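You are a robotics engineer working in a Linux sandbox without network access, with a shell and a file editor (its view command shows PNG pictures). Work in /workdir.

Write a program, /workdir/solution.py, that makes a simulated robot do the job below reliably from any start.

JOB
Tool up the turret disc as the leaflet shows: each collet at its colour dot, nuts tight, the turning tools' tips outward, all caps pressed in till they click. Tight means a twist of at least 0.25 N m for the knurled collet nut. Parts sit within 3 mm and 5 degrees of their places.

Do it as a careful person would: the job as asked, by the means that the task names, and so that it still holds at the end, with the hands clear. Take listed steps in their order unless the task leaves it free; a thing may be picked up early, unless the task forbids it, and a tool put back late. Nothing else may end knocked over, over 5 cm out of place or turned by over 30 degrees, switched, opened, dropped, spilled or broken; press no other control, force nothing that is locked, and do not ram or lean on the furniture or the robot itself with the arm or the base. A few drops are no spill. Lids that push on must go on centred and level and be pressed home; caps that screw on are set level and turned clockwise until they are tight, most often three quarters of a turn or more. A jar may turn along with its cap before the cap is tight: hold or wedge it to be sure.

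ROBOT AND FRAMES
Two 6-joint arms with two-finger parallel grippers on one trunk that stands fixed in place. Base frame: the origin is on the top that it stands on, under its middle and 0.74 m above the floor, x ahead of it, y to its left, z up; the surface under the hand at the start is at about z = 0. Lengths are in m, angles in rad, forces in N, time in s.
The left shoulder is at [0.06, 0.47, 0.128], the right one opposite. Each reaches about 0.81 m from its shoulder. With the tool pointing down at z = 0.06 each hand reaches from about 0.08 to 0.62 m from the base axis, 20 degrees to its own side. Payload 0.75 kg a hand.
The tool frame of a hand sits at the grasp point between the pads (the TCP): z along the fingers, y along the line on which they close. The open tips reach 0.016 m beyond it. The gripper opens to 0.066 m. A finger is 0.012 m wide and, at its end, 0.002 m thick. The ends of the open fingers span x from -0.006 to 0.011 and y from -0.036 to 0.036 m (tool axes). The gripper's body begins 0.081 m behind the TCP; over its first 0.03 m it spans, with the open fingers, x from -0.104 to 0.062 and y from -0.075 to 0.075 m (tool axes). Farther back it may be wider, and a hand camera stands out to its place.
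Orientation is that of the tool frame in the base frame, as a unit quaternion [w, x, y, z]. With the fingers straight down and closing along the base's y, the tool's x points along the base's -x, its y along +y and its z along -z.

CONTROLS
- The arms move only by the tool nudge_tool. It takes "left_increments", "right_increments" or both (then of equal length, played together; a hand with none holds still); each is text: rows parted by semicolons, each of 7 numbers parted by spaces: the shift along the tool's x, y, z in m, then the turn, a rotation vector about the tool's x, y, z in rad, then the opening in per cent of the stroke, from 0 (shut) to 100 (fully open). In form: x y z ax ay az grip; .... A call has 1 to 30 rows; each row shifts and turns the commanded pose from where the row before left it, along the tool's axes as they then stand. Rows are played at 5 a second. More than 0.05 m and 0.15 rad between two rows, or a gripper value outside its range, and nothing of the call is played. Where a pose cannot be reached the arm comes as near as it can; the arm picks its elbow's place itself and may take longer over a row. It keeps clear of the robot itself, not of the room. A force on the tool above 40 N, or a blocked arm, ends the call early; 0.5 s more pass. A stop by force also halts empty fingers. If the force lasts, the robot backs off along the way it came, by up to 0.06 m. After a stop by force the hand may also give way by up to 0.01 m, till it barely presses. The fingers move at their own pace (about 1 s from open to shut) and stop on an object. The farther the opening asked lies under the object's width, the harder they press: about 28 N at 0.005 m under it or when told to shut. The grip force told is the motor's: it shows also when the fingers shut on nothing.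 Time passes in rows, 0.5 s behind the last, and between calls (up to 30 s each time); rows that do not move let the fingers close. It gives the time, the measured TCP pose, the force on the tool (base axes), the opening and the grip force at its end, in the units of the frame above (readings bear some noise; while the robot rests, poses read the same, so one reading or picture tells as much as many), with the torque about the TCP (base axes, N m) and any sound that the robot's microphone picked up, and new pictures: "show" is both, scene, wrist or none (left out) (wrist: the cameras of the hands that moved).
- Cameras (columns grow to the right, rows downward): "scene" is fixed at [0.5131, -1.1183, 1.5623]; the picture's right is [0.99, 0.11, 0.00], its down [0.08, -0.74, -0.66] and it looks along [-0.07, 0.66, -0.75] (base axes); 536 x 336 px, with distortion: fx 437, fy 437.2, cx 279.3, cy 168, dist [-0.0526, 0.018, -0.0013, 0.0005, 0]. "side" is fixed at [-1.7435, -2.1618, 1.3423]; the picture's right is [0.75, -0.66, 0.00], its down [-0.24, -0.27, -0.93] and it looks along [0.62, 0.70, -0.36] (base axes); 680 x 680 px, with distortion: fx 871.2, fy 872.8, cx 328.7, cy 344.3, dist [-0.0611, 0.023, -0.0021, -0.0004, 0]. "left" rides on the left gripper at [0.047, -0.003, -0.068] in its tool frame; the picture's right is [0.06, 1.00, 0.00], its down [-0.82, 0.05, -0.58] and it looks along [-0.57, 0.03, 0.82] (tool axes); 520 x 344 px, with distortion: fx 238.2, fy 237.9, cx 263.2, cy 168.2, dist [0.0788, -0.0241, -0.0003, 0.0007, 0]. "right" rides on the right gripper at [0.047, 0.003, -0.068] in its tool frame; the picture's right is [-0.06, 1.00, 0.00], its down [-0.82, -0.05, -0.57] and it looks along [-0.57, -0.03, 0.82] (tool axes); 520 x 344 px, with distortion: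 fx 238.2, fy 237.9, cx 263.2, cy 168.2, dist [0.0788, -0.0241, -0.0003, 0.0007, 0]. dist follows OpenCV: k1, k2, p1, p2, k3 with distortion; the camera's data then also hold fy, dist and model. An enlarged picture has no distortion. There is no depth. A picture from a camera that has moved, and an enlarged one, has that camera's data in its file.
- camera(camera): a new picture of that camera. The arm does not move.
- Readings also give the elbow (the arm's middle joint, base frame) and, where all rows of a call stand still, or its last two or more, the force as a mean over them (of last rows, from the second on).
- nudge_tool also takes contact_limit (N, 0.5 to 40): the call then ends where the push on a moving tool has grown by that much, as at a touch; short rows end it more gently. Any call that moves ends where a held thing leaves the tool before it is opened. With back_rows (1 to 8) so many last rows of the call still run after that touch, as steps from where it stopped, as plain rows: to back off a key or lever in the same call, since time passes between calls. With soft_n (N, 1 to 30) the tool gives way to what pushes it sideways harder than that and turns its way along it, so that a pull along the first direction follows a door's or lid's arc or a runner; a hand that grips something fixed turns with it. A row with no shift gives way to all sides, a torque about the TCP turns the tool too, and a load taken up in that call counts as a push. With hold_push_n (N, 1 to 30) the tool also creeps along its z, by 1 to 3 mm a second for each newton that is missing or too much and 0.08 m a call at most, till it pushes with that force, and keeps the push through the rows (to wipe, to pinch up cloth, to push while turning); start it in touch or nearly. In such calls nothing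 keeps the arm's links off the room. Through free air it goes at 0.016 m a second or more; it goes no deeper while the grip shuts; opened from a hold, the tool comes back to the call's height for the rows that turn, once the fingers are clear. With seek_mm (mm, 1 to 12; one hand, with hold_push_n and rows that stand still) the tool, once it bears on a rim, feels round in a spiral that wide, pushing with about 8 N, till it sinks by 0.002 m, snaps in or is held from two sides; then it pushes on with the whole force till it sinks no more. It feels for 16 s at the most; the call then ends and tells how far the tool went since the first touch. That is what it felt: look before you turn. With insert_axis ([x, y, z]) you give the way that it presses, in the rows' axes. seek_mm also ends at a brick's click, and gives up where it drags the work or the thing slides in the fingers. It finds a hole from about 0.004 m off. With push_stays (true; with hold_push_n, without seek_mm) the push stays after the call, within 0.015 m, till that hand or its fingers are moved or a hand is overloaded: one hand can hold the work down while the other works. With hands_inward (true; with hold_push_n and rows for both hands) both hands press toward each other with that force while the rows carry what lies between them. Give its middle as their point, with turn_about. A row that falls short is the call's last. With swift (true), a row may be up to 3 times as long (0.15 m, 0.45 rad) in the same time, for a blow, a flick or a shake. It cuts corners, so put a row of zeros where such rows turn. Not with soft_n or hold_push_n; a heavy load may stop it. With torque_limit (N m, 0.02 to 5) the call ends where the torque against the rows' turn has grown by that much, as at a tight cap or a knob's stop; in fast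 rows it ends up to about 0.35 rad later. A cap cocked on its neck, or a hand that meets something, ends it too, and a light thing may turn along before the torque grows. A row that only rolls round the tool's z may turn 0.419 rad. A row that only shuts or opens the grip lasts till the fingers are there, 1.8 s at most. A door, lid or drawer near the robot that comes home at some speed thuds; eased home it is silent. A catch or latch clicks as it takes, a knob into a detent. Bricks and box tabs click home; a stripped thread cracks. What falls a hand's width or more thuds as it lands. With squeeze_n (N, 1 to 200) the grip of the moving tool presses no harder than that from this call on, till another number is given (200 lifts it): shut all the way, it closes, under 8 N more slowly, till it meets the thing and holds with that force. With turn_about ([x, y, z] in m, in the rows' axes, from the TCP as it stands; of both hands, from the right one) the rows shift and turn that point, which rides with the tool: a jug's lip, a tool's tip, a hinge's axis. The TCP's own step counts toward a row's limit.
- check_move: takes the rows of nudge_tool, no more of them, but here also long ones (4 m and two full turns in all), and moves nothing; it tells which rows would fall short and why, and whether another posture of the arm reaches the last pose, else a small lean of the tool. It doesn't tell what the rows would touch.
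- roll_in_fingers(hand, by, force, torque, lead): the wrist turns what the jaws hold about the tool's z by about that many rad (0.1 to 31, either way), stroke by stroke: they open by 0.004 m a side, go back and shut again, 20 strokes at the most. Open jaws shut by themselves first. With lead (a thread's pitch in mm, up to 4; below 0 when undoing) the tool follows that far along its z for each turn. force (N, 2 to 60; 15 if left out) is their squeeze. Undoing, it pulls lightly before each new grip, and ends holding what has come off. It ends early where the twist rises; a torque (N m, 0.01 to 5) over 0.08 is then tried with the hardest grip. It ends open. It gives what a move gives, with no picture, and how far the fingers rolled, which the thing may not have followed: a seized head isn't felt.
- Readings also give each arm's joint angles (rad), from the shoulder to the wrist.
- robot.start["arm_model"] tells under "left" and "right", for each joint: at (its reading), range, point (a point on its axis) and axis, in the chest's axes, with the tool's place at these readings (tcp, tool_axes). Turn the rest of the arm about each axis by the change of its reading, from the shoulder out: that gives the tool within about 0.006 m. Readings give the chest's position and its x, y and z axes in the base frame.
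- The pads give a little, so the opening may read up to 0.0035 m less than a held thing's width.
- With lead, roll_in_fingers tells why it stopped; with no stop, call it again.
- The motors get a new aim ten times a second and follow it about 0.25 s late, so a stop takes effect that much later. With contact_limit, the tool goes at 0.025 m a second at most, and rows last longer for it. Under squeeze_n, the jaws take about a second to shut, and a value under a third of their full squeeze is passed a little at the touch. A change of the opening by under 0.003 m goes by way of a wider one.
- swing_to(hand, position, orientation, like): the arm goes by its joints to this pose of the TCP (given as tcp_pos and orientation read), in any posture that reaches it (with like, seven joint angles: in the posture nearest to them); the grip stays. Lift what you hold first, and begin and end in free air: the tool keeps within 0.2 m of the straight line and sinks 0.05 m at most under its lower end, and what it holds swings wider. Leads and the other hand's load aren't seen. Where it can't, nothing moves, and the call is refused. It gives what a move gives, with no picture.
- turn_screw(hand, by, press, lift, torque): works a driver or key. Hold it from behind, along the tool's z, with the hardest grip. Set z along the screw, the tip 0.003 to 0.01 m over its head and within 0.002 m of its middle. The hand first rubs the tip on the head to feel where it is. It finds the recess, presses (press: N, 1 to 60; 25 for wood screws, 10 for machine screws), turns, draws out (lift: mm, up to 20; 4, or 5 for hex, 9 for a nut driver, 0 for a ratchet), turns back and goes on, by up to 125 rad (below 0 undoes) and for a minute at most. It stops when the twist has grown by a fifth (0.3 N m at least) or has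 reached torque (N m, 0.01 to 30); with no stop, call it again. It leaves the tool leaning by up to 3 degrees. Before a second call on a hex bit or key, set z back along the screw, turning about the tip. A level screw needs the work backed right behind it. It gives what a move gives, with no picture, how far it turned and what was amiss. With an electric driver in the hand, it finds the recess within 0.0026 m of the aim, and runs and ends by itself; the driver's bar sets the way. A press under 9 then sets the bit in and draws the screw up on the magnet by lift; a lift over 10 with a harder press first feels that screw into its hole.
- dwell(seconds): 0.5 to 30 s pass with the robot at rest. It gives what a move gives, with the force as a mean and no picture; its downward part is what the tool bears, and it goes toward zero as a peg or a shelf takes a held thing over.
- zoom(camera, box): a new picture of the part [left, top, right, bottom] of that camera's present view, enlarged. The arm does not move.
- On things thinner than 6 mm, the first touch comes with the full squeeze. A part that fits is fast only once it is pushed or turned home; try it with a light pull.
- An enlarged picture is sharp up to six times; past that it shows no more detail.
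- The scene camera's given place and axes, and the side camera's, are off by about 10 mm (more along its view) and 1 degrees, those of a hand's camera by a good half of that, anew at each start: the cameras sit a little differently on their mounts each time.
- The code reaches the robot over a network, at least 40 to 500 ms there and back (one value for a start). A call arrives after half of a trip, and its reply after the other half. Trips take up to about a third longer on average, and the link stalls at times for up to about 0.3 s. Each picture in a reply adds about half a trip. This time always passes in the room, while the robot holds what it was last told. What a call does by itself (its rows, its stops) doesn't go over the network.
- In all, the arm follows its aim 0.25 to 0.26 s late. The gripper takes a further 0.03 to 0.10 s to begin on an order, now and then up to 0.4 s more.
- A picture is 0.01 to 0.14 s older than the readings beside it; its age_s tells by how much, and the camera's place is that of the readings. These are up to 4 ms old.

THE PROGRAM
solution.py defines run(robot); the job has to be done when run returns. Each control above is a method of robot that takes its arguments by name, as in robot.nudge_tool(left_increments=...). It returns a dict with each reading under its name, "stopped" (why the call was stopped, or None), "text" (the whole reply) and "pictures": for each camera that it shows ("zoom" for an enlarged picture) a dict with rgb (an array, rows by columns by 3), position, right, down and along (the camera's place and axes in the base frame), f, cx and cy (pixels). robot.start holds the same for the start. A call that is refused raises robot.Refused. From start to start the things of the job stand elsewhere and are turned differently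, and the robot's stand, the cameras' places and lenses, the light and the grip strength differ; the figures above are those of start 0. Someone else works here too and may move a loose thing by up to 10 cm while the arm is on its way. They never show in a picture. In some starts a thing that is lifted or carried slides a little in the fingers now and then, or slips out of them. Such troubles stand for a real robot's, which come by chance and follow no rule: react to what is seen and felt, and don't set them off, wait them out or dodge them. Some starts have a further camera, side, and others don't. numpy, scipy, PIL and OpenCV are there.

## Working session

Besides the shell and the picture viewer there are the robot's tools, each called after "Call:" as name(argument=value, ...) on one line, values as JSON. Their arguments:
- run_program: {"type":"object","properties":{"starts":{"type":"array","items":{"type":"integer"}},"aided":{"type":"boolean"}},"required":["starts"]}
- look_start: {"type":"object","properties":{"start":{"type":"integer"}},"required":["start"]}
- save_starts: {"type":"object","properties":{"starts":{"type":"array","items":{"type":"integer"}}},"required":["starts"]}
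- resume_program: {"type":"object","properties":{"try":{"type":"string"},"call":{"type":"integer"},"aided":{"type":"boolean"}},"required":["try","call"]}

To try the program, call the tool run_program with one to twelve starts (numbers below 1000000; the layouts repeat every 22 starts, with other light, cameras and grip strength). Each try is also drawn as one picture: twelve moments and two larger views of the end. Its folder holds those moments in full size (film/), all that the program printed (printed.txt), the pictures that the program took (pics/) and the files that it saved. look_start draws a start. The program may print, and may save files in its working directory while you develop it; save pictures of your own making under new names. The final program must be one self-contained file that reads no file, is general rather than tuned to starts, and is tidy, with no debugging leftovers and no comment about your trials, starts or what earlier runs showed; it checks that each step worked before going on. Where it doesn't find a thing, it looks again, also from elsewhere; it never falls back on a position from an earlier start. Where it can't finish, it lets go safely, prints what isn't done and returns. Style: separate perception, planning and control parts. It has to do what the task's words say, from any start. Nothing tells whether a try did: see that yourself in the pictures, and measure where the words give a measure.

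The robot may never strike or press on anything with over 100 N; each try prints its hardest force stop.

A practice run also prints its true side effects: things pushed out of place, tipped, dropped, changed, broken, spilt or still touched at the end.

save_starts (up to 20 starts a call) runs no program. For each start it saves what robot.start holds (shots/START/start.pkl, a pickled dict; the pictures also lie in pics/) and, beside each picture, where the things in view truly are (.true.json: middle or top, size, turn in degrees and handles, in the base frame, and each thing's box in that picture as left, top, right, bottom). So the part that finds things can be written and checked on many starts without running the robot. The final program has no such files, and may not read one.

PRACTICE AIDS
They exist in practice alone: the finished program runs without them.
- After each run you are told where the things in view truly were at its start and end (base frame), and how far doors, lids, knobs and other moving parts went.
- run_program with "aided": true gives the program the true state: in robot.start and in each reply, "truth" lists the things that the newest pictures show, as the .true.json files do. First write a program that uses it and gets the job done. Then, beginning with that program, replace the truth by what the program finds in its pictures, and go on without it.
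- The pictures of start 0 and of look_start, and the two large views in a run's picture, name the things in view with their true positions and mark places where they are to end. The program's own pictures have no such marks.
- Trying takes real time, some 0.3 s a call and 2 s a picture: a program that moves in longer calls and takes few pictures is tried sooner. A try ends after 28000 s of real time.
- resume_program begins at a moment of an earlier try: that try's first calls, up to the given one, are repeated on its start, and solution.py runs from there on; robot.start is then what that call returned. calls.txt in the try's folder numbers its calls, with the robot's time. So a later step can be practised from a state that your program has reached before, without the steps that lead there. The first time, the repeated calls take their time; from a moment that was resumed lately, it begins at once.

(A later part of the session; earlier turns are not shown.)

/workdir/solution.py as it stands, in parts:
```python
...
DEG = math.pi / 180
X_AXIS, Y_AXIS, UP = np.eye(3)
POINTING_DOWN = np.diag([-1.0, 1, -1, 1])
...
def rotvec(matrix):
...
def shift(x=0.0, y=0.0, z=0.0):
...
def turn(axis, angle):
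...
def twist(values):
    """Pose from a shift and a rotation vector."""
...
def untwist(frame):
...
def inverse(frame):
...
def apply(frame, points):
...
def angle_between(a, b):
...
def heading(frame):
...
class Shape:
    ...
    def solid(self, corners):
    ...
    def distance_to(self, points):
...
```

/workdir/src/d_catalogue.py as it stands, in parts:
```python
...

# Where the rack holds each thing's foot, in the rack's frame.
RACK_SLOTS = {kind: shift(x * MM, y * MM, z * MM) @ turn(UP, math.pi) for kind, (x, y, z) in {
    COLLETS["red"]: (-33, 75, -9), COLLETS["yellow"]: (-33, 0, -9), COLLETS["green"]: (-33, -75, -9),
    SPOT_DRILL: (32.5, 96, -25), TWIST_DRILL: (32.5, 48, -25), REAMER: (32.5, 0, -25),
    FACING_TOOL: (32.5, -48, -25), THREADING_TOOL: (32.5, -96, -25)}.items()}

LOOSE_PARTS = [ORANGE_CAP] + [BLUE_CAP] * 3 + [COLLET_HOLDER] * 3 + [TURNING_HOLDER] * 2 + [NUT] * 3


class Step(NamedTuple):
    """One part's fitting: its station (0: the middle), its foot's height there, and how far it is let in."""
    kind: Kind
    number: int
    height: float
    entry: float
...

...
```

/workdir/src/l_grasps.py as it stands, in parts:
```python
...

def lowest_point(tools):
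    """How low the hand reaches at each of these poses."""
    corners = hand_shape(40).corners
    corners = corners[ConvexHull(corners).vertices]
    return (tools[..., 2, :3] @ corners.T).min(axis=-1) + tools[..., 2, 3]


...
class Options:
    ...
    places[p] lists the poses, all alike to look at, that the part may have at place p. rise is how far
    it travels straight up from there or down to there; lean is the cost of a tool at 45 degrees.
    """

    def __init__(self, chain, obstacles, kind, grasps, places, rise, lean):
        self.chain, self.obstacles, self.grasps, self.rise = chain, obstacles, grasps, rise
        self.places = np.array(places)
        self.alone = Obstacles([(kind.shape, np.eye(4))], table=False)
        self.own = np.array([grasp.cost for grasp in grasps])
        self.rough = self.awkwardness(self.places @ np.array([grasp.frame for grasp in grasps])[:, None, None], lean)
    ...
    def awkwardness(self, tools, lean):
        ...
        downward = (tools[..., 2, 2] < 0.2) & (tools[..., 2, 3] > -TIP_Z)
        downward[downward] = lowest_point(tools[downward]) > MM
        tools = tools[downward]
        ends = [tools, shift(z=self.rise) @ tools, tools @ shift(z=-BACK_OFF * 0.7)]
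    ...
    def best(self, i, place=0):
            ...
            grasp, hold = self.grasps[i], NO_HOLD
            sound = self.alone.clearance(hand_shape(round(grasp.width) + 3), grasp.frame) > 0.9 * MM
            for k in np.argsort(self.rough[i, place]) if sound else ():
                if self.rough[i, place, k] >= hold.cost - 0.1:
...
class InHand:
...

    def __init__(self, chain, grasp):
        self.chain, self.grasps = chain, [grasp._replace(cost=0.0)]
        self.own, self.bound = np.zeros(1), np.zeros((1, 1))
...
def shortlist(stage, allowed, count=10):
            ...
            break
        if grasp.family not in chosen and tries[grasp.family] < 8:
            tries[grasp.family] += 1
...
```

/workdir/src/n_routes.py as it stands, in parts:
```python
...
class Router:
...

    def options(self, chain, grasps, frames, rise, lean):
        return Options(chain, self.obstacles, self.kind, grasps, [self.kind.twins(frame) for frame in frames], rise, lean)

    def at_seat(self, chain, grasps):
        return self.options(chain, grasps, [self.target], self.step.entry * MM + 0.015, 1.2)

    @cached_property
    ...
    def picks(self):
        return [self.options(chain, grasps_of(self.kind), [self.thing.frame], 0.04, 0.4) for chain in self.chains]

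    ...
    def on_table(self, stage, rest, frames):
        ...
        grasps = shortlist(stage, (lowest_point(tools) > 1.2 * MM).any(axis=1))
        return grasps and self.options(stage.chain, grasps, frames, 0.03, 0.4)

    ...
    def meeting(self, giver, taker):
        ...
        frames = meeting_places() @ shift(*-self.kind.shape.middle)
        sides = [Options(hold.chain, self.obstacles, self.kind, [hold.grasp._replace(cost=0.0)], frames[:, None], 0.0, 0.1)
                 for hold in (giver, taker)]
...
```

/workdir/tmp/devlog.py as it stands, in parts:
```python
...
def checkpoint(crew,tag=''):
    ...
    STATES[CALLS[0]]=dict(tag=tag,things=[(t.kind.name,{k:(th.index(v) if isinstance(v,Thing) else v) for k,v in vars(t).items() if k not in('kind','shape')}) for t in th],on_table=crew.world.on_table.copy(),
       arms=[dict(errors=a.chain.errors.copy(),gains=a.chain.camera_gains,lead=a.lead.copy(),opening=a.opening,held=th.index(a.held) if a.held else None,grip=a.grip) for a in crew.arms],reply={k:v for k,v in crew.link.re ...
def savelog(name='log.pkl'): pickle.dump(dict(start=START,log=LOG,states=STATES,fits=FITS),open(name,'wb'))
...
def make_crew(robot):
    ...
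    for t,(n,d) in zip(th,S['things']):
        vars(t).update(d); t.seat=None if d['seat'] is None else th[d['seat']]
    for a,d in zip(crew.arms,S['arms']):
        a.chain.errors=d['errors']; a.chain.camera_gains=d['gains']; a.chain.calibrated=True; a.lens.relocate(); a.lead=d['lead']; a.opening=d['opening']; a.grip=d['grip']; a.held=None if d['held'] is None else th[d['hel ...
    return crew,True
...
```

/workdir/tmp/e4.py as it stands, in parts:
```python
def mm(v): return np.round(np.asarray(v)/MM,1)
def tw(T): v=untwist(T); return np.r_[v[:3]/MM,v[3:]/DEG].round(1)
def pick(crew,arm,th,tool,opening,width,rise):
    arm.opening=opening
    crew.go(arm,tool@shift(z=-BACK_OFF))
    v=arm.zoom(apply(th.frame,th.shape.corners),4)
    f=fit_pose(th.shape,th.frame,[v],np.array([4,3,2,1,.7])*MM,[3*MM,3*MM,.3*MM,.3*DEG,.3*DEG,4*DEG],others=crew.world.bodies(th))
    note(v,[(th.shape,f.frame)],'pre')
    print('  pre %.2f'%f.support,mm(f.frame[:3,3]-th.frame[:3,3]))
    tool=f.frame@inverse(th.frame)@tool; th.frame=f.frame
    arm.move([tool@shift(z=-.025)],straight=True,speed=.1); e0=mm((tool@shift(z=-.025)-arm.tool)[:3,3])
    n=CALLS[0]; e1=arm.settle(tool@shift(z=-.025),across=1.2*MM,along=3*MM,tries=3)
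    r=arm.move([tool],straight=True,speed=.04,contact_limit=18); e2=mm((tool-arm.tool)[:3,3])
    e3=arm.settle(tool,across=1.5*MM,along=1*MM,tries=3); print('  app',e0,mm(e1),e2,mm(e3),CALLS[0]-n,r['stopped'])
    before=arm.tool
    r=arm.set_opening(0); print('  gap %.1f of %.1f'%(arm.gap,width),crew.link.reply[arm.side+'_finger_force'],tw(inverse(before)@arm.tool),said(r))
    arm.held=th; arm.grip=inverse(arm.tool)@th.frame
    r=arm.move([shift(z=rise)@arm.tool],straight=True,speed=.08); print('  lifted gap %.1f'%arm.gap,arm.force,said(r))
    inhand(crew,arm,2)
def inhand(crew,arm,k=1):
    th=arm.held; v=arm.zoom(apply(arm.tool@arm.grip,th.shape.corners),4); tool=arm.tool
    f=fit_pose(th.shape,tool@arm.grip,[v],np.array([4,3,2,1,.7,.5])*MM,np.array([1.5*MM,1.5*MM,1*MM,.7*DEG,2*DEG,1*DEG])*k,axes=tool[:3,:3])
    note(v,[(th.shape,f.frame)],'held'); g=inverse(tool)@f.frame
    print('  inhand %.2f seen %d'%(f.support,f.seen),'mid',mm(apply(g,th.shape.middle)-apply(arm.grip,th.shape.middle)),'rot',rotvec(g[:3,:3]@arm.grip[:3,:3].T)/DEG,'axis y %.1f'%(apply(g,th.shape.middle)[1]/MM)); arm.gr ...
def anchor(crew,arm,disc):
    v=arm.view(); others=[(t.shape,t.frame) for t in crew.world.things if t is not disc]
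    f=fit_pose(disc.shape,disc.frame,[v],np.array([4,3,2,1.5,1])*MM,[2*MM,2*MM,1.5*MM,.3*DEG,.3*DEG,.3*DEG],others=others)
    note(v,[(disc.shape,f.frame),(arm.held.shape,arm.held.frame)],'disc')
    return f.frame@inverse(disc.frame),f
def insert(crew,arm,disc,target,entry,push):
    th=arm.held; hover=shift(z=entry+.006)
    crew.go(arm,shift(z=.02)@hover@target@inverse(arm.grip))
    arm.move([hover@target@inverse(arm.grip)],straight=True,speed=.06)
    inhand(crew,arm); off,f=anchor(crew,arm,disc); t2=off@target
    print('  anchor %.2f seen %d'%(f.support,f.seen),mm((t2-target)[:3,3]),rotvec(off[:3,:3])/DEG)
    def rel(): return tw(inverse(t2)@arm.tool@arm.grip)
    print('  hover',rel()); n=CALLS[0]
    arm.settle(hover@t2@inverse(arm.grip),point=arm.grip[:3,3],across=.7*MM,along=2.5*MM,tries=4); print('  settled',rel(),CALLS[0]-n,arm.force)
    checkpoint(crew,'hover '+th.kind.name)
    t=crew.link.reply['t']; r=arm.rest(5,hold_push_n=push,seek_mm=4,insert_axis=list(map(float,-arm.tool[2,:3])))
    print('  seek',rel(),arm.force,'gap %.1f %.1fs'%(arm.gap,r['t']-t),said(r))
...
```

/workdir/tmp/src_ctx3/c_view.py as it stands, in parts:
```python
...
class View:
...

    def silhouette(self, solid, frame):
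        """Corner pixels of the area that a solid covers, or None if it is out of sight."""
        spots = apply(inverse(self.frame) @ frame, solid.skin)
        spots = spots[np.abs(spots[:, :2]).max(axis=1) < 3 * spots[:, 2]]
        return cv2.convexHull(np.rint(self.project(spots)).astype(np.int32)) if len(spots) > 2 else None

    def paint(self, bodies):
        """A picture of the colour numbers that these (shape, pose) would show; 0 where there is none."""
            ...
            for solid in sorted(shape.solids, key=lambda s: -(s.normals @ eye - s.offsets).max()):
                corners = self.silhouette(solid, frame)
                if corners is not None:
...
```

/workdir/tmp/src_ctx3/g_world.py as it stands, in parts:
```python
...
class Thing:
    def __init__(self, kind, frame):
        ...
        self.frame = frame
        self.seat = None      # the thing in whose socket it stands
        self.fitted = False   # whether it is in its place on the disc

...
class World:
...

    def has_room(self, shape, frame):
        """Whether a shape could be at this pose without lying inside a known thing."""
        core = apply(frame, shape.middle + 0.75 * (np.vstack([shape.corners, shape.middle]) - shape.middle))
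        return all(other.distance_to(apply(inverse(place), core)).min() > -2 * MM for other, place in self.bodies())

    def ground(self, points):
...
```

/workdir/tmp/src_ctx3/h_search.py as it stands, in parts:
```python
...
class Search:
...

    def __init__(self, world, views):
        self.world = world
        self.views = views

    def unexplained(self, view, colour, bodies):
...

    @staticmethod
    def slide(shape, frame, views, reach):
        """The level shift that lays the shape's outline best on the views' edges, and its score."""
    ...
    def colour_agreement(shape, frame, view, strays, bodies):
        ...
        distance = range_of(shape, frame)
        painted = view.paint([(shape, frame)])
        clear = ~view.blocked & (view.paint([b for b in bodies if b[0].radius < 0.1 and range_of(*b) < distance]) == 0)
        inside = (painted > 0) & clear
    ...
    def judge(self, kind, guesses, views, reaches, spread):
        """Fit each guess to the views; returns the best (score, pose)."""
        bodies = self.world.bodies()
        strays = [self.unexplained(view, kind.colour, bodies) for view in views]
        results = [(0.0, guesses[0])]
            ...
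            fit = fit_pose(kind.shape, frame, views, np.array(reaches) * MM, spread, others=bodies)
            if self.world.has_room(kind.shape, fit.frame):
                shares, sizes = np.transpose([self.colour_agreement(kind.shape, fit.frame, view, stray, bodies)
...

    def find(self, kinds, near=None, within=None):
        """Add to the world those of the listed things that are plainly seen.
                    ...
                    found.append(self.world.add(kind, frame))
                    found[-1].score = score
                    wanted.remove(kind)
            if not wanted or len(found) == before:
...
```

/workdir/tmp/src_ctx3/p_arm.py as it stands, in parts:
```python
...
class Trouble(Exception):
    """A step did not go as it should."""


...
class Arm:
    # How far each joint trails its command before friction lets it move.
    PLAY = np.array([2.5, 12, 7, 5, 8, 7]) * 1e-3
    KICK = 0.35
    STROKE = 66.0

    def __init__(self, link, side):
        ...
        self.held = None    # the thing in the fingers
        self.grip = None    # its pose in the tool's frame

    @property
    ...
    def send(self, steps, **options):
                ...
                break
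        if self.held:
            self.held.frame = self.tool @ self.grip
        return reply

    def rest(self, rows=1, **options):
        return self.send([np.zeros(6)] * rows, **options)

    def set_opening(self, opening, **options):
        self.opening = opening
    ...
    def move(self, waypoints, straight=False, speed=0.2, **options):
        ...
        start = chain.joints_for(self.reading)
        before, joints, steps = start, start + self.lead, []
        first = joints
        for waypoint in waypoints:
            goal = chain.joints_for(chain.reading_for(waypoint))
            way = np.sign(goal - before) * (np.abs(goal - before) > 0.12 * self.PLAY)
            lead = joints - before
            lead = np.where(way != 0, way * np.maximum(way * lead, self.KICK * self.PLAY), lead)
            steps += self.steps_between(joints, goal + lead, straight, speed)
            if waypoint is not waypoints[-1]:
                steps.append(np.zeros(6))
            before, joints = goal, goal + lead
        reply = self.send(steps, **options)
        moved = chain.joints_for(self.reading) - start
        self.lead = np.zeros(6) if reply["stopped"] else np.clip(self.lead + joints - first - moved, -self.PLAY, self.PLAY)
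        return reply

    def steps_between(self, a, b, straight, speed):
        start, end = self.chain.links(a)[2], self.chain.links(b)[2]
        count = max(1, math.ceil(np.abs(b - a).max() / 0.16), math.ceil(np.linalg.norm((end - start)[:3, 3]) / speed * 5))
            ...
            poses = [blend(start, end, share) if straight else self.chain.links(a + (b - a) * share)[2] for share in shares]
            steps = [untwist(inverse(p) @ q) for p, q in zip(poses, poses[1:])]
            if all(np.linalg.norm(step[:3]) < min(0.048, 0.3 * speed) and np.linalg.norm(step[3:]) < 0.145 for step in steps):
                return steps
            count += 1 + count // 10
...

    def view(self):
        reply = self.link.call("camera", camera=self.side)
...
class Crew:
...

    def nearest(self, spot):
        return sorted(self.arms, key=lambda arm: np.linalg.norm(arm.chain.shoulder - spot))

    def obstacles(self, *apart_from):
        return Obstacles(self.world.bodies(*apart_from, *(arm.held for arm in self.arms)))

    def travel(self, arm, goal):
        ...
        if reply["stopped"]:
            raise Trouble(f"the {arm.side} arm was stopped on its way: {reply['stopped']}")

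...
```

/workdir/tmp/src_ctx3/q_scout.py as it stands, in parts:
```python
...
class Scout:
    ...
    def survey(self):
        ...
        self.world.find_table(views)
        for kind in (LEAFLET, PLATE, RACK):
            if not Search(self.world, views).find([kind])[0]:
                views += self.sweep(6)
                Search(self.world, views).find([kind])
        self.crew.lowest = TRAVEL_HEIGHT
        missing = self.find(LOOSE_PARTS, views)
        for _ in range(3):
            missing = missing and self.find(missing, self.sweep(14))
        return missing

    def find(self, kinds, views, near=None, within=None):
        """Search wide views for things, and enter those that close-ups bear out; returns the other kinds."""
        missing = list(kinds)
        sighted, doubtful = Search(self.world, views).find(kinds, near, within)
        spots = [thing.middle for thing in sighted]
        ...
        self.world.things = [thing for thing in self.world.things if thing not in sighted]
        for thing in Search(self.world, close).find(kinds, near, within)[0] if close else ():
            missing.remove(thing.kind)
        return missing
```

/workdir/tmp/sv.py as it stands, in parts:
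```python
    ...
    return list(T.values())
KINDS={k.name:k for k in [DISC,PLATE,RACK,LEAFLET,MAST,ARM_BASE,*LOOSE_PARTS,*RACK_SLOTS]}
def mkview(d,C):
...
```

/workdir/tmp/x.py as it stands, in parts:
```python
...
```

```bash
cd /workdir; python - <<'P'
s=open('/workdir/src/l_grasps.py').read()
s=s.replace('''def lowest_point(tools):
    """How low the hand reaches at each of these poses."""
    corners = hand_shape(40).corners
    corners = corners[ConvexHull(corners).vertices]
    return (tools[..., 2, :3] @ corners.T).min(axis=-1) + tools[..., 2, 3]
''','''def lowest_point(tools, tips_only=False):
    """How low the hand reaches at each of these poses."""
    corners = hand_shape(40).corners
    corners = corners[corners[:, 2] > 0] if tips_only else corners[ConvexHull(corners).vertices]
    return (tools[..., 2, :3] @ corners.T).min(axis=-1) + tools[..., 2, 3]


SOUNDNESS = {}


def is_sound(kind, grasp):
    """Whether the hand keeps clear of the rest of the part."""
    key = kind, grasp.frame.tobytes()
    if key not in SOUNDNESS:
        alone = Obstacles([(kind.shape, np.eye(4))], table=False)
        SOUNDNESS[key] = alone.clearance(hand_shape(round(grasp.width) + 3), grasp.frame) > 0.9 * MM
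    return SOUNDNESS[key]
''')
s=s.replace('''    it travels straight up from there or down to there; lean is the cost of a tool at 45 degrees.
    """

    def __init__(self, chain, obstacles, kind, grasps, places, rise, lean):
        self.chain, self.obstacles, self.grasps, self.rise = chain, obstacles, grasps, rise
        self.places = np.array(places)
        self.alone = Obstacles([(kind.shape, np.eye(4))], table=False)
''','''    it travels straight up from there or down to there; floor is the level of what it stands on or in;
    lean is the cost of a tool at 45 degrees.
    """

    def __init__(self, chain, obstacles, kind, grasps, places, rise=0.0, floor=0.0, lean=0.4):
        self.chain, self.obstacles, self.kind, self.grasps = chain, obstacles, kind, grasps
        self.places, self.rise, self.floor = np.array(places), rise, floor
''')
s=s.replace('''        downward[downward] = lowest_point(tools[downward]) > MM
''','''        downward[downward] = lowest_point(tools[downward], tips_only=True) > self.floor + 1.2 * MM
        downward[downward] = lowest_point(tools[downward]) > 1.2 * MM
''')
s=s.replace('''            sound = self.alone.clearance(hand_shape(round(grasp.width) + 3), grasp.frame) > 0.9 * MM
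            for k in np.argsort(self.rough[i, place]) if sound else ():''','''            for k in np.argsort(self.rough[i, place]) if is_sound(self.kind, grasp) else ():''')
s=s.replace('''        if grasp.family not in chosen and tries[grasp.family] < 8:''','''        if grasp.family not in chosen and tries[grasp.family] < 8 and is_sound(stage.kind, grasp):''')
s=s.replace('''    def __init__(self, chain, grasp):
        self.chain, self.grasps = chain, [grasp._replace(cost=0.0)]''','''    def __init__(self, chain, kind, grasp):
        self.chain, self.kind, self.grasps = chain, kind, [grasp._replace(cost=0.0)]''')
open('/workdir/src/l_grasps.py','w').write(s)
s=open('/workdir/src/n_routes.py').read()
s=s.replace('''    def options(self, chain, grasps, frames, rise, lean):
        return Options(chain, self.obstacles, self.kind, grasps, [self.kind.twins(frame) for frame in frames], rise, lean)

    def at_seat(self, chain, grasps):
        return self.options(chain, grasps, [self.target], self.step.entry * MM + 0.015, 1.2)
''','''    def options(self, chain, grasps, frames, **details):
        return Options(chain, self.obstacles, self.kind, grasps, [self.kind.twins(frame) for frame in frames], **details)

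    def at_seat(self, chain, grasps):
        entry = self.step.entry * MM
        return self.options(chain, grasps, [self.target], rise=entry + 0.015, lean=1.2,
                            floor=self.target[2, 3] + entry * (self.kind is not NUT))
''')
s=s.replace('''        return [self.options(chain, grasps_of(self.kind), [self.thing.frame], 0.04, 0.4) for chain in self.chains]''','''        floor = self.world.ground(self.thing.middle)
        return [self.options(chain, grasps_of(self.kind), [self.thing.frame], rise=0.04, floor=floor) for chain in self.chains]''')
s=s.replace("frames, 0.03, 0.4)","frames, rise=0.03)").replace("frames[:, None], 0.0, 0.1)","frames[:, None], lean=0.1)")
open('/workdir/src/n_routes.py','w').write(s)
P
python tmp/x.py | sed 's/np.int64//g; s/np.float64//g' | grep -v "^  "
```

```text
the green collet at station 7 True
left 0 []
right 333 [((0), (0.0)), ((5), (0.1)), ((10), (0.1)), ((15), (0.1)), ((20), (0.3)), ((25), (0.4)), ((-5), (0.3)), ((-10), (0.3)), ((30), (0.4)), ((-15), (0.3))]
left 74 [((0), (2.0)), ((5), (2.2)), ((10), (2.5)), ((-5), (2.4)), ((15), (2.5)), ((20), (2.7)), ((-10), (2.8)), ((25), (2.8)), ((30), (2.9)), ((-15), (2.7))]
right 2 []
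((7.35317857218581), 'table')
(array([[ 0.  ,  0.12,  0.  ],
the threading tool at station 5 False
left 0 []
right 723 [((180, (0)), 27, (1.1)), ((180, (5)), 27, (1.4)), ((180, (-5)), 27, (1.5)), ((180, (-10)), 34, (0.2)), ((180, (-15)), 34, (0.3)), ((180, (-20)), 34, (0.3)), ((180, (-25)), 48, (0.4)), ((180, (-30)), 55, (0.8)), ((0, (25)), 48, (0.8)), ((180, (10)), 27, (2.4)), ((0, (30)), 55, (1.2)), ((270, (-50)), 35, (1.2)), ((270, (-60)), 32, (2.1)), ((270, (-70)), 33, (2.0)), ((90, (-50)), 35, (2.0)), ((180, (-40)), 53, (2.5)), ((0, (40)), 50, (2.9)), ((0, (60)), 54, (4.7)), ((180, (-60)), 45, (5.0))]
left 852 [((0, (-5)), 27, (1.1)), ((0, (-10)), 27, (1.3)), ((0, (-15)), 27, (1.4)), ((0, (0)), 27, (1.1)), ((180, (5)), 27, (1.3)), ((180, (10)), 27, (1.4)), ((0, (-20)), 27, (1.7)), ((180, (15)), 27, (1.6)), ((180, (20)), 27, (1.8)), ((0, (-25)), 28, (1.8)), ((180, (0)), 27, (1.3)), ((180, (25)), 28, (1.8)), ((0, (-30)), 28, (2.0)), ((180, (30)), 28, (1.9)), ((180, (40)), 29, (2.1)), ((0, (-40)), 29, (2.3)), ((0, (5)), 27, (2.2)), ((180, (-5)), 27, (2.5)), ((0, (-50)), 30, (2.8)), ((270, (-50)), 35, (2.3))]
right 44 []
```

```bash
cd /workdir; python - <<'P'
def sub(path,*pairs):
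    s=open(path).read()
    for a,b in pairs:
        assert s.count(a)==1,(path,a,s.count(a))
        s=s.replace(a,b)
    open(path,'w').write(s)
open('/workdir/tmp/ed.py','w').write('''def sub(path,*pairs):
    path='/workdir/src/'+path if '/' not in path else path
    s=open(path).read()
    for a,b in pairs:
        assert s.count(a)==1,(path,a,s.count(a))
        s=s.replace(a,b)
    open(path,'w').write(s)
''')
sub('src/d_catalogue.py',('''# Where the rack holds each thing's foot, in the rack's frame.
RACK_SLOTS = {kind: shift(x * MM, y * MM, z * MM) @ turn(UP, math.pi) for kind, (x, y, z) in {
    COLLETS["red"]: (-33, 75, -9), COLLETS["yellow"]: (-33, 0, -9), COLLETS["green"]: (-33, -75, -9),
    SPOT_DRILL: (32.5, 96, -25), TWIST_DRILL: (32.5, 48, -25), REAMER: (32.5, 0, -25),
    FACING_TOOL: (32.5, -48, -25), THREADING_TOOL: (32.5, -96, -25)}.items()}
''','''# The rack has one row of holes for the collets and one for the tools: where a thing's foot is in each.
RACK_SLOTS = {kind: [shift(-33 * MM, y * MM, -9 * MM) for y in (-75, 0, 75)] for kind in COLLETS.values()}
RACK_SLOTS.update({kind: [shift(32.5 * MM, y * MM, -25 * MM) for y in (-96, -48, 0, 48, 96)]
                   for kind in (SPOT_DRILL, TWIST_DRILL, REAMER, FACING_TOOL, THREADING_TOOL)})
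'''))
sub('src/g_world.py',('''        self.seat = None      # the thing in whose socket it stands
''',''),
('''    def has_room(self, shape, frame):''','''    def rack_round(self, frame):
        """The rack, if a thing at this pose stands in one of its holes."""
        for rack in self.all_of(RACK):
            if frame[2, 2] > 0.95 and rack.shape.distance_to(apply(inverse(rack.frame), [frame[:3, 3] + UP * 4 * MM])) < -2 * MM:
                return rack
        return None

    def has_room(self, shape, frame, *apart_from):'''),
('''> -2 * MM for other, place in self.bodies())''','''> -2 * MM
                   for other, place in self.bodies(self.rack_round(frame), *apart_from))'''))
sub('src/c_view.py',('''    def silhouette(self, solid, frame):
        """Corner pixels of the area that a solid covers, or None if it is out of sight."""
        spots = apply(inverse(self.frame) @ frame, solid.skin)
''','''    def silhouette(self, solid, frame, floor):
        """Corner pixels of the area that a solid covers above a level, or None if it is out of sight."""
        spots = apply(frame, solid.skin)
        spots = apply(inverse(self.frame), spots[spots[:, 2] > floor])
'''),('''    def paint(self, bodies):''','''    def paint(self, bodies, floor=-np.inf):'''),('self.silhouette(solid, frame)','self.silhouette(solid, frame, floor)'))
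sub('src/h_search.py',('''    def __init__(self, world, views):
        self.world = world
        self.views = views
''','''    def __init__(self, world, views, *apart_from):
        self.world, self.views, self.apart_from = world, views, apart_from
'''),
('''    @staticmethod
    def colour_agreement(shape, frame, view, strays, bodies):''','''    def colour_agreement(self, shape, frame, view, strays, bodies):'''),
('''        painted = view.paint([(shape, frame)])
''','''        rack = self.world.rack_round(frame)
        painted = view.paint([(shape, frame)], rack.frame[2, 3] if rack else -np.inf)
'''),
('''        bodies = self.world.bodies()
        strays =''','''        bodies = self.world.bodies(*self.apart_from)
        strays ='''),
('''            if self.world.has_room(kind.shape, fit.frame):''','''            if self.world.has_room(kind.shape, fit.frame, *self.apart_from):'''),
('''                    found[-1].score = score
''',''),
('''    def find(self, kinds, near=None, within=None):''','''    def find_racked(self, kinds, rack):
        """Add to the world those of the listed things that stand in the rack's holes."""
        sightings = []
        for kind in kinds:
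            for slot in np.vstack([frame @ RACK_SLOTS[kind] for frame in RACK.twins(rack.frame)]):
                views = self.best_views(apply(slot, (0, 0, 0.04)), 0.015, 3, self.world.bodies())
                if views:
                    guesses = [self.slide(kind.shape, slot @ turn(UP, angle), views, 5 * MM)
                               for angle in kind.headings(slot, 90 * DEG)]
                    guesses = [frame for _, frame in sorted(guesses, key=lambda guess: -guess[0])[:2]]
                    spread = [3 * MM, 3 * MM, MM, 1.5 * DEG, 1.5 * DEG, 5 * DEG]
                    sightings.append((*self.judge(kind, guesses, views, (3, 2, 1.2), spread), kind))
        for score, frame, kind in sorted(sightings, key=lambda sighting: -sighting[0]):
            if score > self.PLAIN and not self.world.all_of(kind) and self.world.has_room(kind.shape, frame):
                self.world.add(kind, frame)

    def find(self, kinds, near=None, within=None):'''))
sub('src/q_scout.py',('''        for kind in (LEAFLET, PLATE, RACK):
            if not Search(self.world, views).find([kind])[0]:
                views += self.sweep(6)
                Search(self.world, views).find([kind])
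        self.crew.lowest = TRAVEL_HEIGHT
        missing = self.find(LOOSE_PARTS, views)
        for _ in range(3):
            missing = missing and self.find(missing, self.sweep(14))
        return missing
''','''        self.take_stock(views)

    def missing(self, kinds):
        return list((Counter(kinds) - Counter(thing.kind for thing in self.world.things)).elements())

    def take_stock(self, views, near=None, within=None):
        """Find whatever the world lacks: in these views first, then anywhere."""
        for kind in self.missing([LEAFLET, PLATE, RACK]):
            if not Search(self.world, views).find([kind])[0]:
                views += self.sweep(8)
                Search(self.world, views).find([kind])
        self.crew.lowest = TRAVEL_HEIGHT
        for rack in self.world.all_of(RACK):
            if len(self.missing(RACK_SLOTS)) > 0:
                close = self.close_ups(apply(rack.frame, [(0, y, 0.015) for y in (-0.07, 0, 0.07)]), 0.055)
                Search(self.world, close).find_racked(self.missing(RACK_SLOTS), rack)
        for count in range(4):
            if self.missing(PARTS):
                self.find(self.missing(PARTS), *((self.sweep(14),) if count else (views, near, within)))

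    def look_again(self, spot):
        """Forget the loose things round a spot, and find them anew."""
        held = [arm.held for arm in self.crew.arms]
        stale = [thing for thing in self.world.things if thing.kind in (*PARTS, PLATE, RACK) and not thing.fitted
                 and thing not in held and np.linalg.norm((thing.middle - spot)[:2]) < 0.12 + thing.shape.radius]
        stale += [thing for thing in self.world.things if self.world.rack_round(thing.frame) in stale]
        self.world.things = [thing for thing in self.world.things if thing not in stale]
        self.take_stock(self.sweep(6, spot, 0.22), spot, 0.35)
'''),
('''those that close-ups bear out; returns the other kinds."""
        missing = list(kinds)
''','''those that close-ups bear out."""
'''),
('''        for thing in Search(self.world, close).find(kinds, near, within)[0] if close else ():
            missing.remove(thing.kind)
        return missing
''','''        if close:
            Search(self.world, close).find(kinds, near, within)
'''))
sub('src/d_catalogue.py',('''LOOSE_PARTS = [ORANGE_CAP] + [BLUE_CAP] * 3 + [COLLET_HOLDER] * 3 + [TURNING_HOLDER] * 2 + [NUT] * 3
''',''))
s=open('src/d_catalogue.py').read().replace('\n\n\n\nclass Step','\n\n\nclass Step')+"PARTS = [step.kind for step in STEPS]\n"
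open('src/d_catalogue.py','w').write(s)
sub('src/p_arm.py',('''    """A step did not go as it should."""
''','''    """A step did not go as it should; spot is where things may no longer be as they were seen."""

    def __init__(self, message, spot=None):
        super().__init__(message)
        self.spot = spot
'''),
('''    PLAY = np.array([2.5, 12, 7, 5, 8, 7]) * 1e-3
    KICK = 0.35
''','''    PLAY = np.array([2.4, 12, 9, 2.2, 3.8, 2.4]) * 1e-3
'''),
('''        self.grip = None    # its pose in the tool's frame
''','''        self.grasp = None   # how it was meant to be held
        self.grip = None    # its pose in the tool's frame
'''),
('''        if self.held:
            self.held.frame = self.tool @ self.grip
        return reply
''','''        if self.held:
            self.held.frame = self.tool @ self.grip
            if self.gap < self.grasp.width - 6 or "left the tool" in (reply["stopped"] or ""):
                thing, self.held = self.held, None
                thing.frame = shift(z=-thing.frame[2, 3]) @ thing.frame
                raise Trouble(f"the {thing.kind.name} slipped from the {self.side} hand", thing.middle)
        return reply
'''),
('''        before, joints, steps = start, start + self.lead, []
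        first = joints
        for waypoint in waypoints:
            goal = chain.joints_for(chain.reading_for(waypoint))
            way = np.sign(goal - before) * (np.abs(goal - before) > 0.12 * self.PLAY)
            lead = joints - before
            lead = np.where(way != 0, way * np.maximum(way * lead, self.KICK * self.PLAY), lead)
            steps += self.steps_between(joints, goal + lead, straight, speed)
            if waypoint is not waypoints[-1]:
                steps.append(np.zeros(6))
            before, joints = goal, goal + lead
        reply = self.send(steps, **options)
        moved = chain.joints_for(self.reading) - start
        self.lead = np.zeros(6) if reply["stopped"] else np.clip(self.lead + joints - first - moved, -self.PLAY, self.PLAY)
        return reply

    def steps_between(self, a, b, straight, speed):
''','''        before, lead, steps = start, self.lead, []
        for waypoint in waypoints:
            goal = chain.joints_for(chain.reading_for(waypoint))
            way = np.sign(goal - before) * (np.abs(goal - before) > 0.12 * self.PLAY)
            needed = np.clip(0.4 * np.abs(goal - before), 0.3 * self.PLAY, self.PLAY)
            command, lead = before + lead, np.where(way != 0, way * np.maximum(way * lead, needed), lead)
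            steps += self.steps_between(command, before + lead, goal + lead, straight, speed)
            if waypoint is not waypoints[-1]:
                steps.append(np.zeros(6))
            before = goal
        self.lead = np.zeros(6)
        reply = self.send(steps, **options)
        if not reply["stopped"]:
            self.lead = np.clip(goal + lead - chain.joints_for(self.reading), -self.PLAY, self.PLAY)
        return reply

    def steps_between(self, command, a, b, straight, speed):
        """Rows that take the command, which is now near the joint angles a, from there to b."""
'''),
('''            steps = [untwist(inverse(p) @ q) for p, q in zip(poses, poses[1:])]
            if all(np.linalg.norm(step[:3]) < min(0.048, 0.3 * speed) and np.linalg.norm(step[3:]) < 0.145 for step in steps):
''','''            steps = [untwist(inverse(p) @ q) for p, q in zip([self.chain.links(command)[2]] + poses[1:], poses[1:])]
            if all(np.linalg.norm(step[:3]) < 0.048 and np.linalg.norm(step[3:]) < 0.145 for step in steps):
'''),
('''    def view(self):''','''    def glide(self, target, way, step=0.015):
        """Come to a pose along a line, in steps that each mend the last one's error; False if something is in the way."""
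        short = (target - self.tool)[:3, 3] @ way
        for left in np.linspace(short, 0, math.ceil(abs(short) / step) + 1)[1:]:
            goal = shift(*-way * left) @ target
            for _ in range(2):
                stopped = self.move([goal], straight=True, speed=0.07)["stopped"]
                if stopped or (goal - self.tool)[:3, 3] @ way < 4 * MM:
                    break
            else:
                return False
            if stopped:
                return False
        return True

    def view(self):'''),
('''    def nearest(self, spot):
        return sorted(self.arms, key=lambda arm: np.linalg.norm(arm.chain.shoulder - spot))

    def obstacles(self, *apart_from):
        return Obstacles(self.world.bodies(*apart_from, *(arm.held for arm in self.arms)))
''','''    def arm_for(self, hold):
        return next(arm for arm in self.arms if arm.chain is hold.chain)
'''),
('''{reply['stopped']}")''','''{reply['stopped']}", arm.tool[:3, 3])'''))
P
cat > src/j_tracking.py <<'E'
# =============================================================================
# Perception: keeping track of a part in close views
# =============================================================================

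def sight_resting(world, view, thing):
    """The (score, pose) of a thing that should still be about where it was."""
    spread = [4 * MM, 4 * MM, 0.4 * MM, 0.5 * DEG, 0.5 * DEG, 5 * DEG]
    search = Search(world, [view], thing)
    guesses = [thing.frame, search.slide(thing.shape, thing.frame, [view], 8 * MM)[1]]
    return search.judge(thing.kind, guesses, [view], (4, 3, 2, 1, 0.7), spread)


def between_fingers(grip, grasp):
    """The part's pose in the tool as shut fingers allow it: it can only slide and pivot between them."""
    return twist(untwist(grip @ grasp.frame) * (1, 0, 1, 0, 1, 0)) @ inverse(grasp.frame)


def sight_held(view, tool, shape, grip, others=()):
    """Fit a held part, allowing that it has slid or pivoted between the fingers."""
    spread = [1.5 * MM, 0.4 * MM, 1.2 * MM, 0.5 * DEG, 2 * DEG, 0.7 * DEG]
    reaches = np.array([3, 2, 1.4, 1, 0.7, 0.5]) * MM
    fit = fit_pose(shape, tool @ grip, [view], reaches, spread, tool[:3, :3], others)
    down = -tool[2, :3] * (1, 0, 1)
    slides = [shift(*down * depth * MM) @ turn(Y_AXIS, angle * DEG) for depth, angle in ((4, 0), (8, 0), (0, 6), (0, -6))]
    other = max((fit_pose(shape, tool @ slid @ grip, [view], reaches, spread, tool[:3, :3], others) for slid in slides),
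                key=lambda fit: fit.support)
    return other if other.support > 1.15 * fit.support else fit


def sight_fixed(world, view, thing, frame):
    """Fit a thing on the disc, or the disc itself, for the small error of the arm's present posture."""
    return fit_pose(thing.shape, frame, [view], np.array([3, 2, 1.5, 1, 0.7]) * MM,
                    [1.5 * MM, 1.5 * MM, MM, 0.25 * DEG, 0.25 * DEG, 0.3 * DEG], others=world.bodies(thing))
E
cat > src/r_handling.py <<'E'
# =============================================================================
# Control: taking, passing on and letting go
# =============================================================================

class Handler:
    PRESENT = 0.33

    def __init__(self, crew):
        self.crew, self.world = crew, crew.world

    def pick(self, thing, hold):
        """Take a thing from where it rests, and lift it clear."""
        arm = self.crew.arm_for(hold)
        thing.frame, arm.opening = hold.frame, hold.opening
        self.crew.go(arm, hold.tool @ shift(z=-BACK_OFF))
        self.confirm(arm, thing)
        if np.abs(apply(thing.frame, thing.shape.corners) - apply(hold.frame, thing.shape.corners)).max() > 7 * MM:
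            raise Trouble(f"the {thing.kind.name} is not quite where it was seen")
        self.grab(arm, thing, hold.grasp)
        self.take_up(arm, thing, hold.grasp)
        if not arm.glide(shift(z=0.04) @ arm.tool, UP):
            raise Trouble(f"the {thing.kind.name} does not come up")

    def confirm(self, arm, thing):
        view = arm.zoom(apply(thing.frame, thing.shape.middle + 1.3 * (thing.shape.corners - thing.shape.middle)), 4)
        score, frame = sight_resting(self.world, view, thing)
        if score < self.PRESENT:
            raise Trouble(f"the {thing.kind.name} is not where it was seen", thing.middle)
        thing.frame = frame

    def grab(self, arm, thing, grasp):
        """Bring the open fingers round a thing and shut them."""
        tool = thing.frame @ grasp.frame
        near = tool @ shift(z=-0.022)
        arm.move([near], straight=True, speed=0.1)
        arm.settle(near, across=1.5 * MM, along=3 * MM, tries=3)
        if not arm.glide(tool, tool[:3, 2], 0.012):
            raise Trouble(f"something keeps the {arm.side} hand from the {thing.kind.name}", thing.middle)
        arm.settle(tool, across=1.0 * MM, along=0.7 * MM, tries=3)
        arm.set_opening(0)
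        if not -4 < arm.gap - grasp.width < 2:
            raise Trouble(f"the fingers shut to {arm.gap:.0f} mm on the {thing.kind.name}", thing.middle)

    @staticmethod
    def take_up(arm, thing, grasp):
        arm.held, arm.grasp = thing, grasp
        arm.grip = between_fingers(inverse(arm.tool) @ thing.frame, grasp)

    def check_grip(self, arm):
        """Look how the held part sits in the fingers."""
        thing = arm.held
        view = arm.zoom(apply(thing.frame, thing.shape.corners), 4)
        fit = sight_held(view, arm.tool, thing.shape, between_fingers(arm.grip, arm.grasp))
        arm.grip, thing.frame = inverse(arm.tool) @ fit.frame, fit.frame

    @staticmethod
    def let_go(arm, opening):
        """Open the fingers and draw the hand back."""
        arm.held = None
        arm.set_opening(opening)
        tool = arm.tool
        arm.glide(tool @ shift(z=-0.03), -tool[:3, 2])
        arm.move([tool @ shift(z=-BACK_OFF)], straight=True, speed=0.12)

    def set_down(self, hold):
        """Put the held part on the table."""
        arm = self.crew.arm_for(hold)
        self.crew.go(arm, shift(z=0.03) @ hold.frame @ inverse(arm.grip))
        self.check_grip(arm)
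        tool, thing = hold.frame @ inverse(arm.grip), arm.held
        if not arm.glide(shift(z=-2 * MM) @ tool, -UP, 0.012) and arm.tool[2, 3] > tool[2, 3] + 5 * MM:
            raise Trouble(f"something lies where the {thing.kind.name} was to be put down", thing.middle)
        arm.move([shift(z=-2 * MM) @ tool], straight=True, speed=0.05)
        thing.frame = shift(*(thing.frame - hold.frame)[:2, 3]) @ hold.frame
        self.let_go(arm, hold.opening)

    def hand_over(self, giving, taking):
        """Pass the held part to the other hand."""
        giver, taker = self.crew.arm_for(giving), self.crew.arm_for(taking)
        thing = giver.held
        self.crew.go(giver, giving.tool)
        giver.settle(giving.tool, across=2 * MM, along=2 * MM, tries=2)
        self.check_grip(giver)
        taker.opening = taking.opening
        self.crew.travel(taker, thing.frame @ taking.grasp.frame @ shift(z=-BACK_OFF))
        view = taker.zoom(apply(thing.frame, thing.shape.corners), 4)
        thing.frame = sight_offered(view, thing, giver.moving_bodies()[0][0], giver.tool).frame
        self.grab(taker, thing, taking.grasp)
        self.take_up(taker, thing, taking.grasp)
        self.let_go(giver, giving.opening)
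        self.crew.park(giver)
E
cat >> src/j_tracking.py <<'E'


def sight_offered(view, thing, hand, tool):
    """Fit a part that the other hand holds out."""
    return fit_pose(thing.shape, thing.frame, [view], np.array([5, 4, 3, 2, 1.4, 1, 0.7]) * MM,
                    [2 * MM] * 3 + [1 * DEG] * 3, others=[(hand, tool)])
E
cat > src/s_fitter.py <<'E'
# =============================================================================
# Control: seating the parts
# =============================================================================

class Fitter:
    def __init__(self, crew, handler, disc):
        self.crew, self.world, self.handler, self.disc = crew, crew.world, handler, disc

    def seat_of(self, step):
        spot = (self.disc.frame @ step.place)[:2, 3]
        return min(self.world.all_of(step.seat), key=lambda thing: np.linalg.norm(thing.frame[:2, 3] - spot))

    def sight_seat(self, arm, step):
        """The small motion from where the seat is held to be to where this hand sees it."""
        error = sight_fixed(self.world, arm.view(), self.disc, self.disc.frame).frame @ inverse(self.disc.frame)
        if step.seat is not DISC:
            seat = self.seat_of(step)
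            view = arm.zoom(apply(seat.frame, seat.shape.corners[seat.shape.corners[:, 2] > 0.02]), 4)
            error = sight_fixed(self.world, view, seat, error @ seat.frame).frame @ inverse(seat.frame)
        return error

    def insert(self, step, hold):
        arm = self.crew.arm_for(hold)
        thing, target, entry = arm.held, hold.frame, step.entry * MM

        def above(height):
            return shift(z=height) @ target @ inverse(arm.grip)

        self.crew.go(arm, above(entry + 0.018))
        self.handler.check_grip(arm)
        arm.glide(above(entry + 0.007), -UP)
        target = self.sight_seat(arm, step) @ hold.frame
        arm.settle(above(entry + 0.003), point=arm.grip[:3, 3], across=0.6 * MM, along=2 * MM, tries=5)
        self.press(arm, step, target)
        thing.frame, thing.fitted = hold.frame, True
        self.handler.let_go(arm, hold.opening)

    def press(self, arm, step, target):
        arm.lead[:] = 0
        return arm.rest(5, hold_push_n=step.push, seek_mm=4, insert_axis=[float(v) for v in -arm.tool[2, :3]])
E
cat > src/t_job.py <<'E'
# =============================================================================
# The job
# =============================================================================

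class Job:
    ATTEMPTS = 12

    def __init__(self, crew):
        self.crew, self.world = crew, crew.world
        self.chains = [arm.chain for arm in crew.arms]
        self.scout, self.handler = Scout(crew), Handler(crew)

    @property
    def disc(self):
        return self.world.all_of(DISC)[0]

    def router(self, step, thing):
        return Router(self.world, self.chains, step, thing, self.disc.frame @ step.place)

    def fetch(self, step):
        """Pick up the part that can best be brought to the step's seat."""
        routers = [self.router(step, thing) for thing in self.world.all_of(step.kind) if not thing.fitted]
        if not routers:
            raise Trouble(f"no {step.kind.name} was found")
        route, router = min(((router.direct(router.picks), router) for router in routers), key=lambda pair: pair[0].cost)
        for other in routers:
            better = other.indirect(other.picks, route)
            if better is not route:
                route, router = better, other
        if route.cost == np.inf:
            route, router = min(((router.aside(router.picks), router) for router in routers), key=lambda pair: pair[0].cost)
        if route.cost == np.inf:
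            raise Trouble(f"no hand can get at the {step.kind.name}", router.thing.middle)
        self.handler.pick(router.thing, route.start)

    def carry_on(self, step, arm):
        """Take the held part one leg further; returns whether it is now seated."""
        router = self.router(step, arm.held)
        sources = [InHand(arm.chain, step.kind, arm.grasp._replace(frame=inverse(arm.grip)))]
        route = router.indirect(sources, router.direct(sources))
        if route.cost == np.inf:
            route = router.aside(sources)
        if route.way == "seat":
            Fitter(self.crew, self.handler, self.disc).insert(step, route.end)
        elif route.way == "table":
            self.handler.set_down(route.end)
        elif route.way == "air":
            self.handler.hand_over(route.end, route.taker)
        else:
            raise Trouble(f"there is no way on for the {step.kind.name}")
        return route.way == "seat"

    def recover(self, trouble):
        """Draw the hands clear, and look again where things may have changed."""
        for arm in self.crew.arms:
            if not arm.held and arm.opening == 0:
                self.handler.let_go(arm, min(arm.STROKE, arm.gap + 12))
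        if trouble.spot is not None:
            self.scout.look_again(trouble.spot)

    def do(self, step):
        for _ in range(self.ATTEMPTS):
            try:
                arm = next((arm for arm in self.crew.arms if arm.held), None)
                if arm is None:
                    self.fetch(step)
                elif self.carry_on(step, arm):
                    return
            except Trouble as trouble:
                print(f"{step}: {trouble}")
                self.recover(trouble)
        raise Trouble(f"{step} could not be fitted")
E
python - <<'P'
s=open('/workdir/tmp/devlog.py').read()
s=s.replace("*LOOSE_PARTS,*RACK_SLOTS","*PARTS").replace("grip=a.grip)","grip=a.grip,grasp=a.grasp and tuple(a.grasp._replace(family=())))")
s=s.replace("vars(t).update(d); t.seat=None if d['seat'] is None else th[d['seat']]","vars(t).update(d)").replace("a.grip=d['grip'];","a.grip=d['grip']; a.grasp=d.get('grasp') and Grasp(*d['grasp']);")
s+='''
def mm(v): return np.round(np.asarray(v)/MM,1)
def tw(T): v=untwist(T); return np.r_[v[:3]/MM,v[3:]/DEG].round(1)
def say(*a): print('[%d]'%CALLS[0],*a)
def desc(h):
    if h.chain is None: return '-'
    G=h.grasp.frame; return '%s p%d h%.0f w%d c%.1f o%d'%(h.chain.side[0],angle_between(G[:3,2],-UP)/DEG*(1 if G[2,0]>=0 else -1),apply(G,(PAD_X,0,TIP_Z))[2]*1000,h.grasp.width,h.cost,h.opening)
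def hook(owner,name):
    def deco(f):
        old=getattr(owner,name) if owner else globals()[name]
        new=lambda *a,**k: f(old,*a,**k)
        if owner: setattr(owner,name,staticmethod(new) if isinstance(vars(owner)[name],staticmethod) else new)
        else: globals()[name]=new
    return deco
@hook(None,'sight_resting')
def _(old,world,view,thing):
    sc,F=old(world,view,thing); note(view,[(thing.shape,F)],'pre'); say(' pre %.2f'%sc,mm(apply(F,thing.shape.middle)-thing.middle)); return sc,F
@hook(None,'sight_held')
def _(old,view,tool,shape,grip,*a,**k):
    f=old(view,tool,shape,grip,*a,**k); g=inverse(tool)@f.frame; note(view,[(shape,f.frame)],'held')
    say(' held %.2f/%d'%(f.support,f.seen),mm(apply(g,shape.middle)-apply(grip,shape.middle)),rotvec(g[:3,:3]@grip[:3,:3].T)/DEG); return f
@hook(None,'sight_fixed')
def _(old,world,view,thing,frame):
    f=old(world,view,thing,frame); note(view,[(thing.shape,f.frame)]+[(t.shape,t.frame) for t in world.things if t.frame[2,3]>.06 and t.kind in PARTS and not t.fitted],'seat')
    say(' seat %s %.2f/%d'%(thing.kind.name,f.support,f.seen),mm(apply(f.frame,thing.shape.middle)-apply(frame,thing.shape.middle))); return f
@hook(None,'sight_offered')
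def _(old,view,thing,*a):
    f=old(view,thing,*a); note(view,[(thing.shape,f.frame)],'offer'); say(' offer %.2f/%d'%(f.support,f.seen),mm(apply(f.frame,thing.shape.middle)-thing.middle)); return f
@hook(Handler,'pick')
def _(old,s,thing,hold): say('pick',thing.kind.name,mm(thing.middle),'up %.1f'%thing.frame[2,2],desc(hold)); return old(s,thing,hold)
@hook(Handler,'grab')
def _(old,s,arm,thing,grasp):
    old(s,arm,thing,grasp); say(' grabbed gap %.1f'%arm.gap,tw(inverse(thing.frame@grasp.frame)@arm.tool))
@hook(Handler,'set_down')
def _(old,s,hold): checkpoint(s.crew,'set'); say('set down',mm(hold.frame[:3,3]),'up %.1f'%hold.frame[2,2],desc(hold)); return old(s,hold)
@hook(Handler,'hand_over')
def _(old,s,a,b): checkpoint(s.crew,'over'); say('hand over',mm(a.frame[:3,3]),desc(a),'|',desc(b)); return old(s,a,b)
@hook(Fitter,'insert')
def _(old,s,step,hold): checkpoint(s.crew,'ins'); say('insert',step,desc(hold)); return old(s,step,hold)
@hook(Job,'do')
def _(old,s,step):
    checkpoint(s.crew,'%s %d'%(step.kind.name,step.number)); savelog(); return old(s,step)
@hook(Link,'call')
def _(old,s,control,**a):
    r=old(s,control,**a)
    if r.get('heard') or (r.get('stopped') and 'seek_mm' not in a): say('   ',control,said(r)[:200])
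    return r
'''
open('/workdir/tmp/devlog.py','w').write(s)
P
cat > tmp/e6.py <<'E'
@hook(Fitter,'press')
def _(old,s,arm,step,target):
    rel=lambda: tw(inverse(target)@arm.tool@arm.grip)
    a=rel(); t=s.crew.link.reply['t']; r=old(s,arm,step,target)
    say(' press',a,'->',rel(),arm.force,'%.0fs'%(r['t']-t),said(r).replace('the commanded pose is now the measured one','')[-150:])
    s.handler.check_grip(arm); say(' now',rel())
def screw(job,step):
    crew=job.crew; nut=[t for t in job.world.all_of(NUT) if t.fitted and np.linalg.norm((t.frame-job.disc.frame@step.place)[:2,3])<.01][0]
    checkpoint(crew,'screw %d'%step.number)
    grasps=[Grasp(shift(z=.017)@turn(Y_AXIS,p*DEG)@POINTING_DOWN,41.5,abs(p)*.3,(p,)) for p in range(-21,22,3)]
    c,(h,)=cheapest([best_grasp([Options(ch,Obstacles(job.world.bodies(nut)),NUT,grasps,[NUT.twins(nut.frame)])]) for ch in job.chains])
    arm=crew.arm_for(h); say('screw',desc(h)); arm.opening=h.opening; crew.go(arm,h.tool@shift(z=-BACK_OFF))
    def look():
        v=arm.zoom(apply(nut.frame,nut.shape.corners*1.5),4); f=fit_pose(nut.shape,nut.frame,[v],np.array([5,4,3,2,1,.7])*MM,[MM,MM,6*MM,3*DEG,3*DEG,DEG],others=job.world.bodies(nut)); note(v,[(nut.shape,f.frame)],'nut'); say(' nut %.2f'%f.support,tw(inverse(nut.frame)@f.frame))
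    look(); arm.glide(h.tool,h.tool[:3,2]); arm.settle(h.tool)
    for k in range(3):
        r=crew.link.call('roll_in_fingers',hand=arm.side,by=12.0,force=15,torque=0.4,lead=1.5); say(' roll',said(r),tw(inverse(h.tool)@arm.tool),r['t'],arm.gap)
        if 'tight' in r['text'] or 'twist' in r['text']: break
    arm.lead[:]=0; job.handler.let_go(arm,h.opening); look()
def run(robot):
    crew,resumed=make_crew(robot); job=Job(crew); W=crew.world
    try:
        if not resumed:
            job.scout.survey(); say('missing',[k.name for k in job.scout.missing(PARTS)],crew.link.reply['t'],'disc',mm(job.disc.frame[:3,3]),heading(job.disc.frame)/DEG)
        for step in STEPS[sum(t.fitted for t in W.things):]:
            job.do(step)
            if step.kind is NUT: screw(job,step)
        checkpoint(crew,'end')
        for arm in crew.arms: crew.park(arm)
    except Exception: traceback.print_exc()
    savelog()
E
sed -i 's/\*LOOSE_PARTS,\*RACK_SLOTS/*PARTS/' tmp/sv.py
tmp/mk.sh tmp/devlog.py tmp/e6.py; python -c "
import runpy; runpy.run_path('solution.py')"
```

```text
2478 solution.py
```

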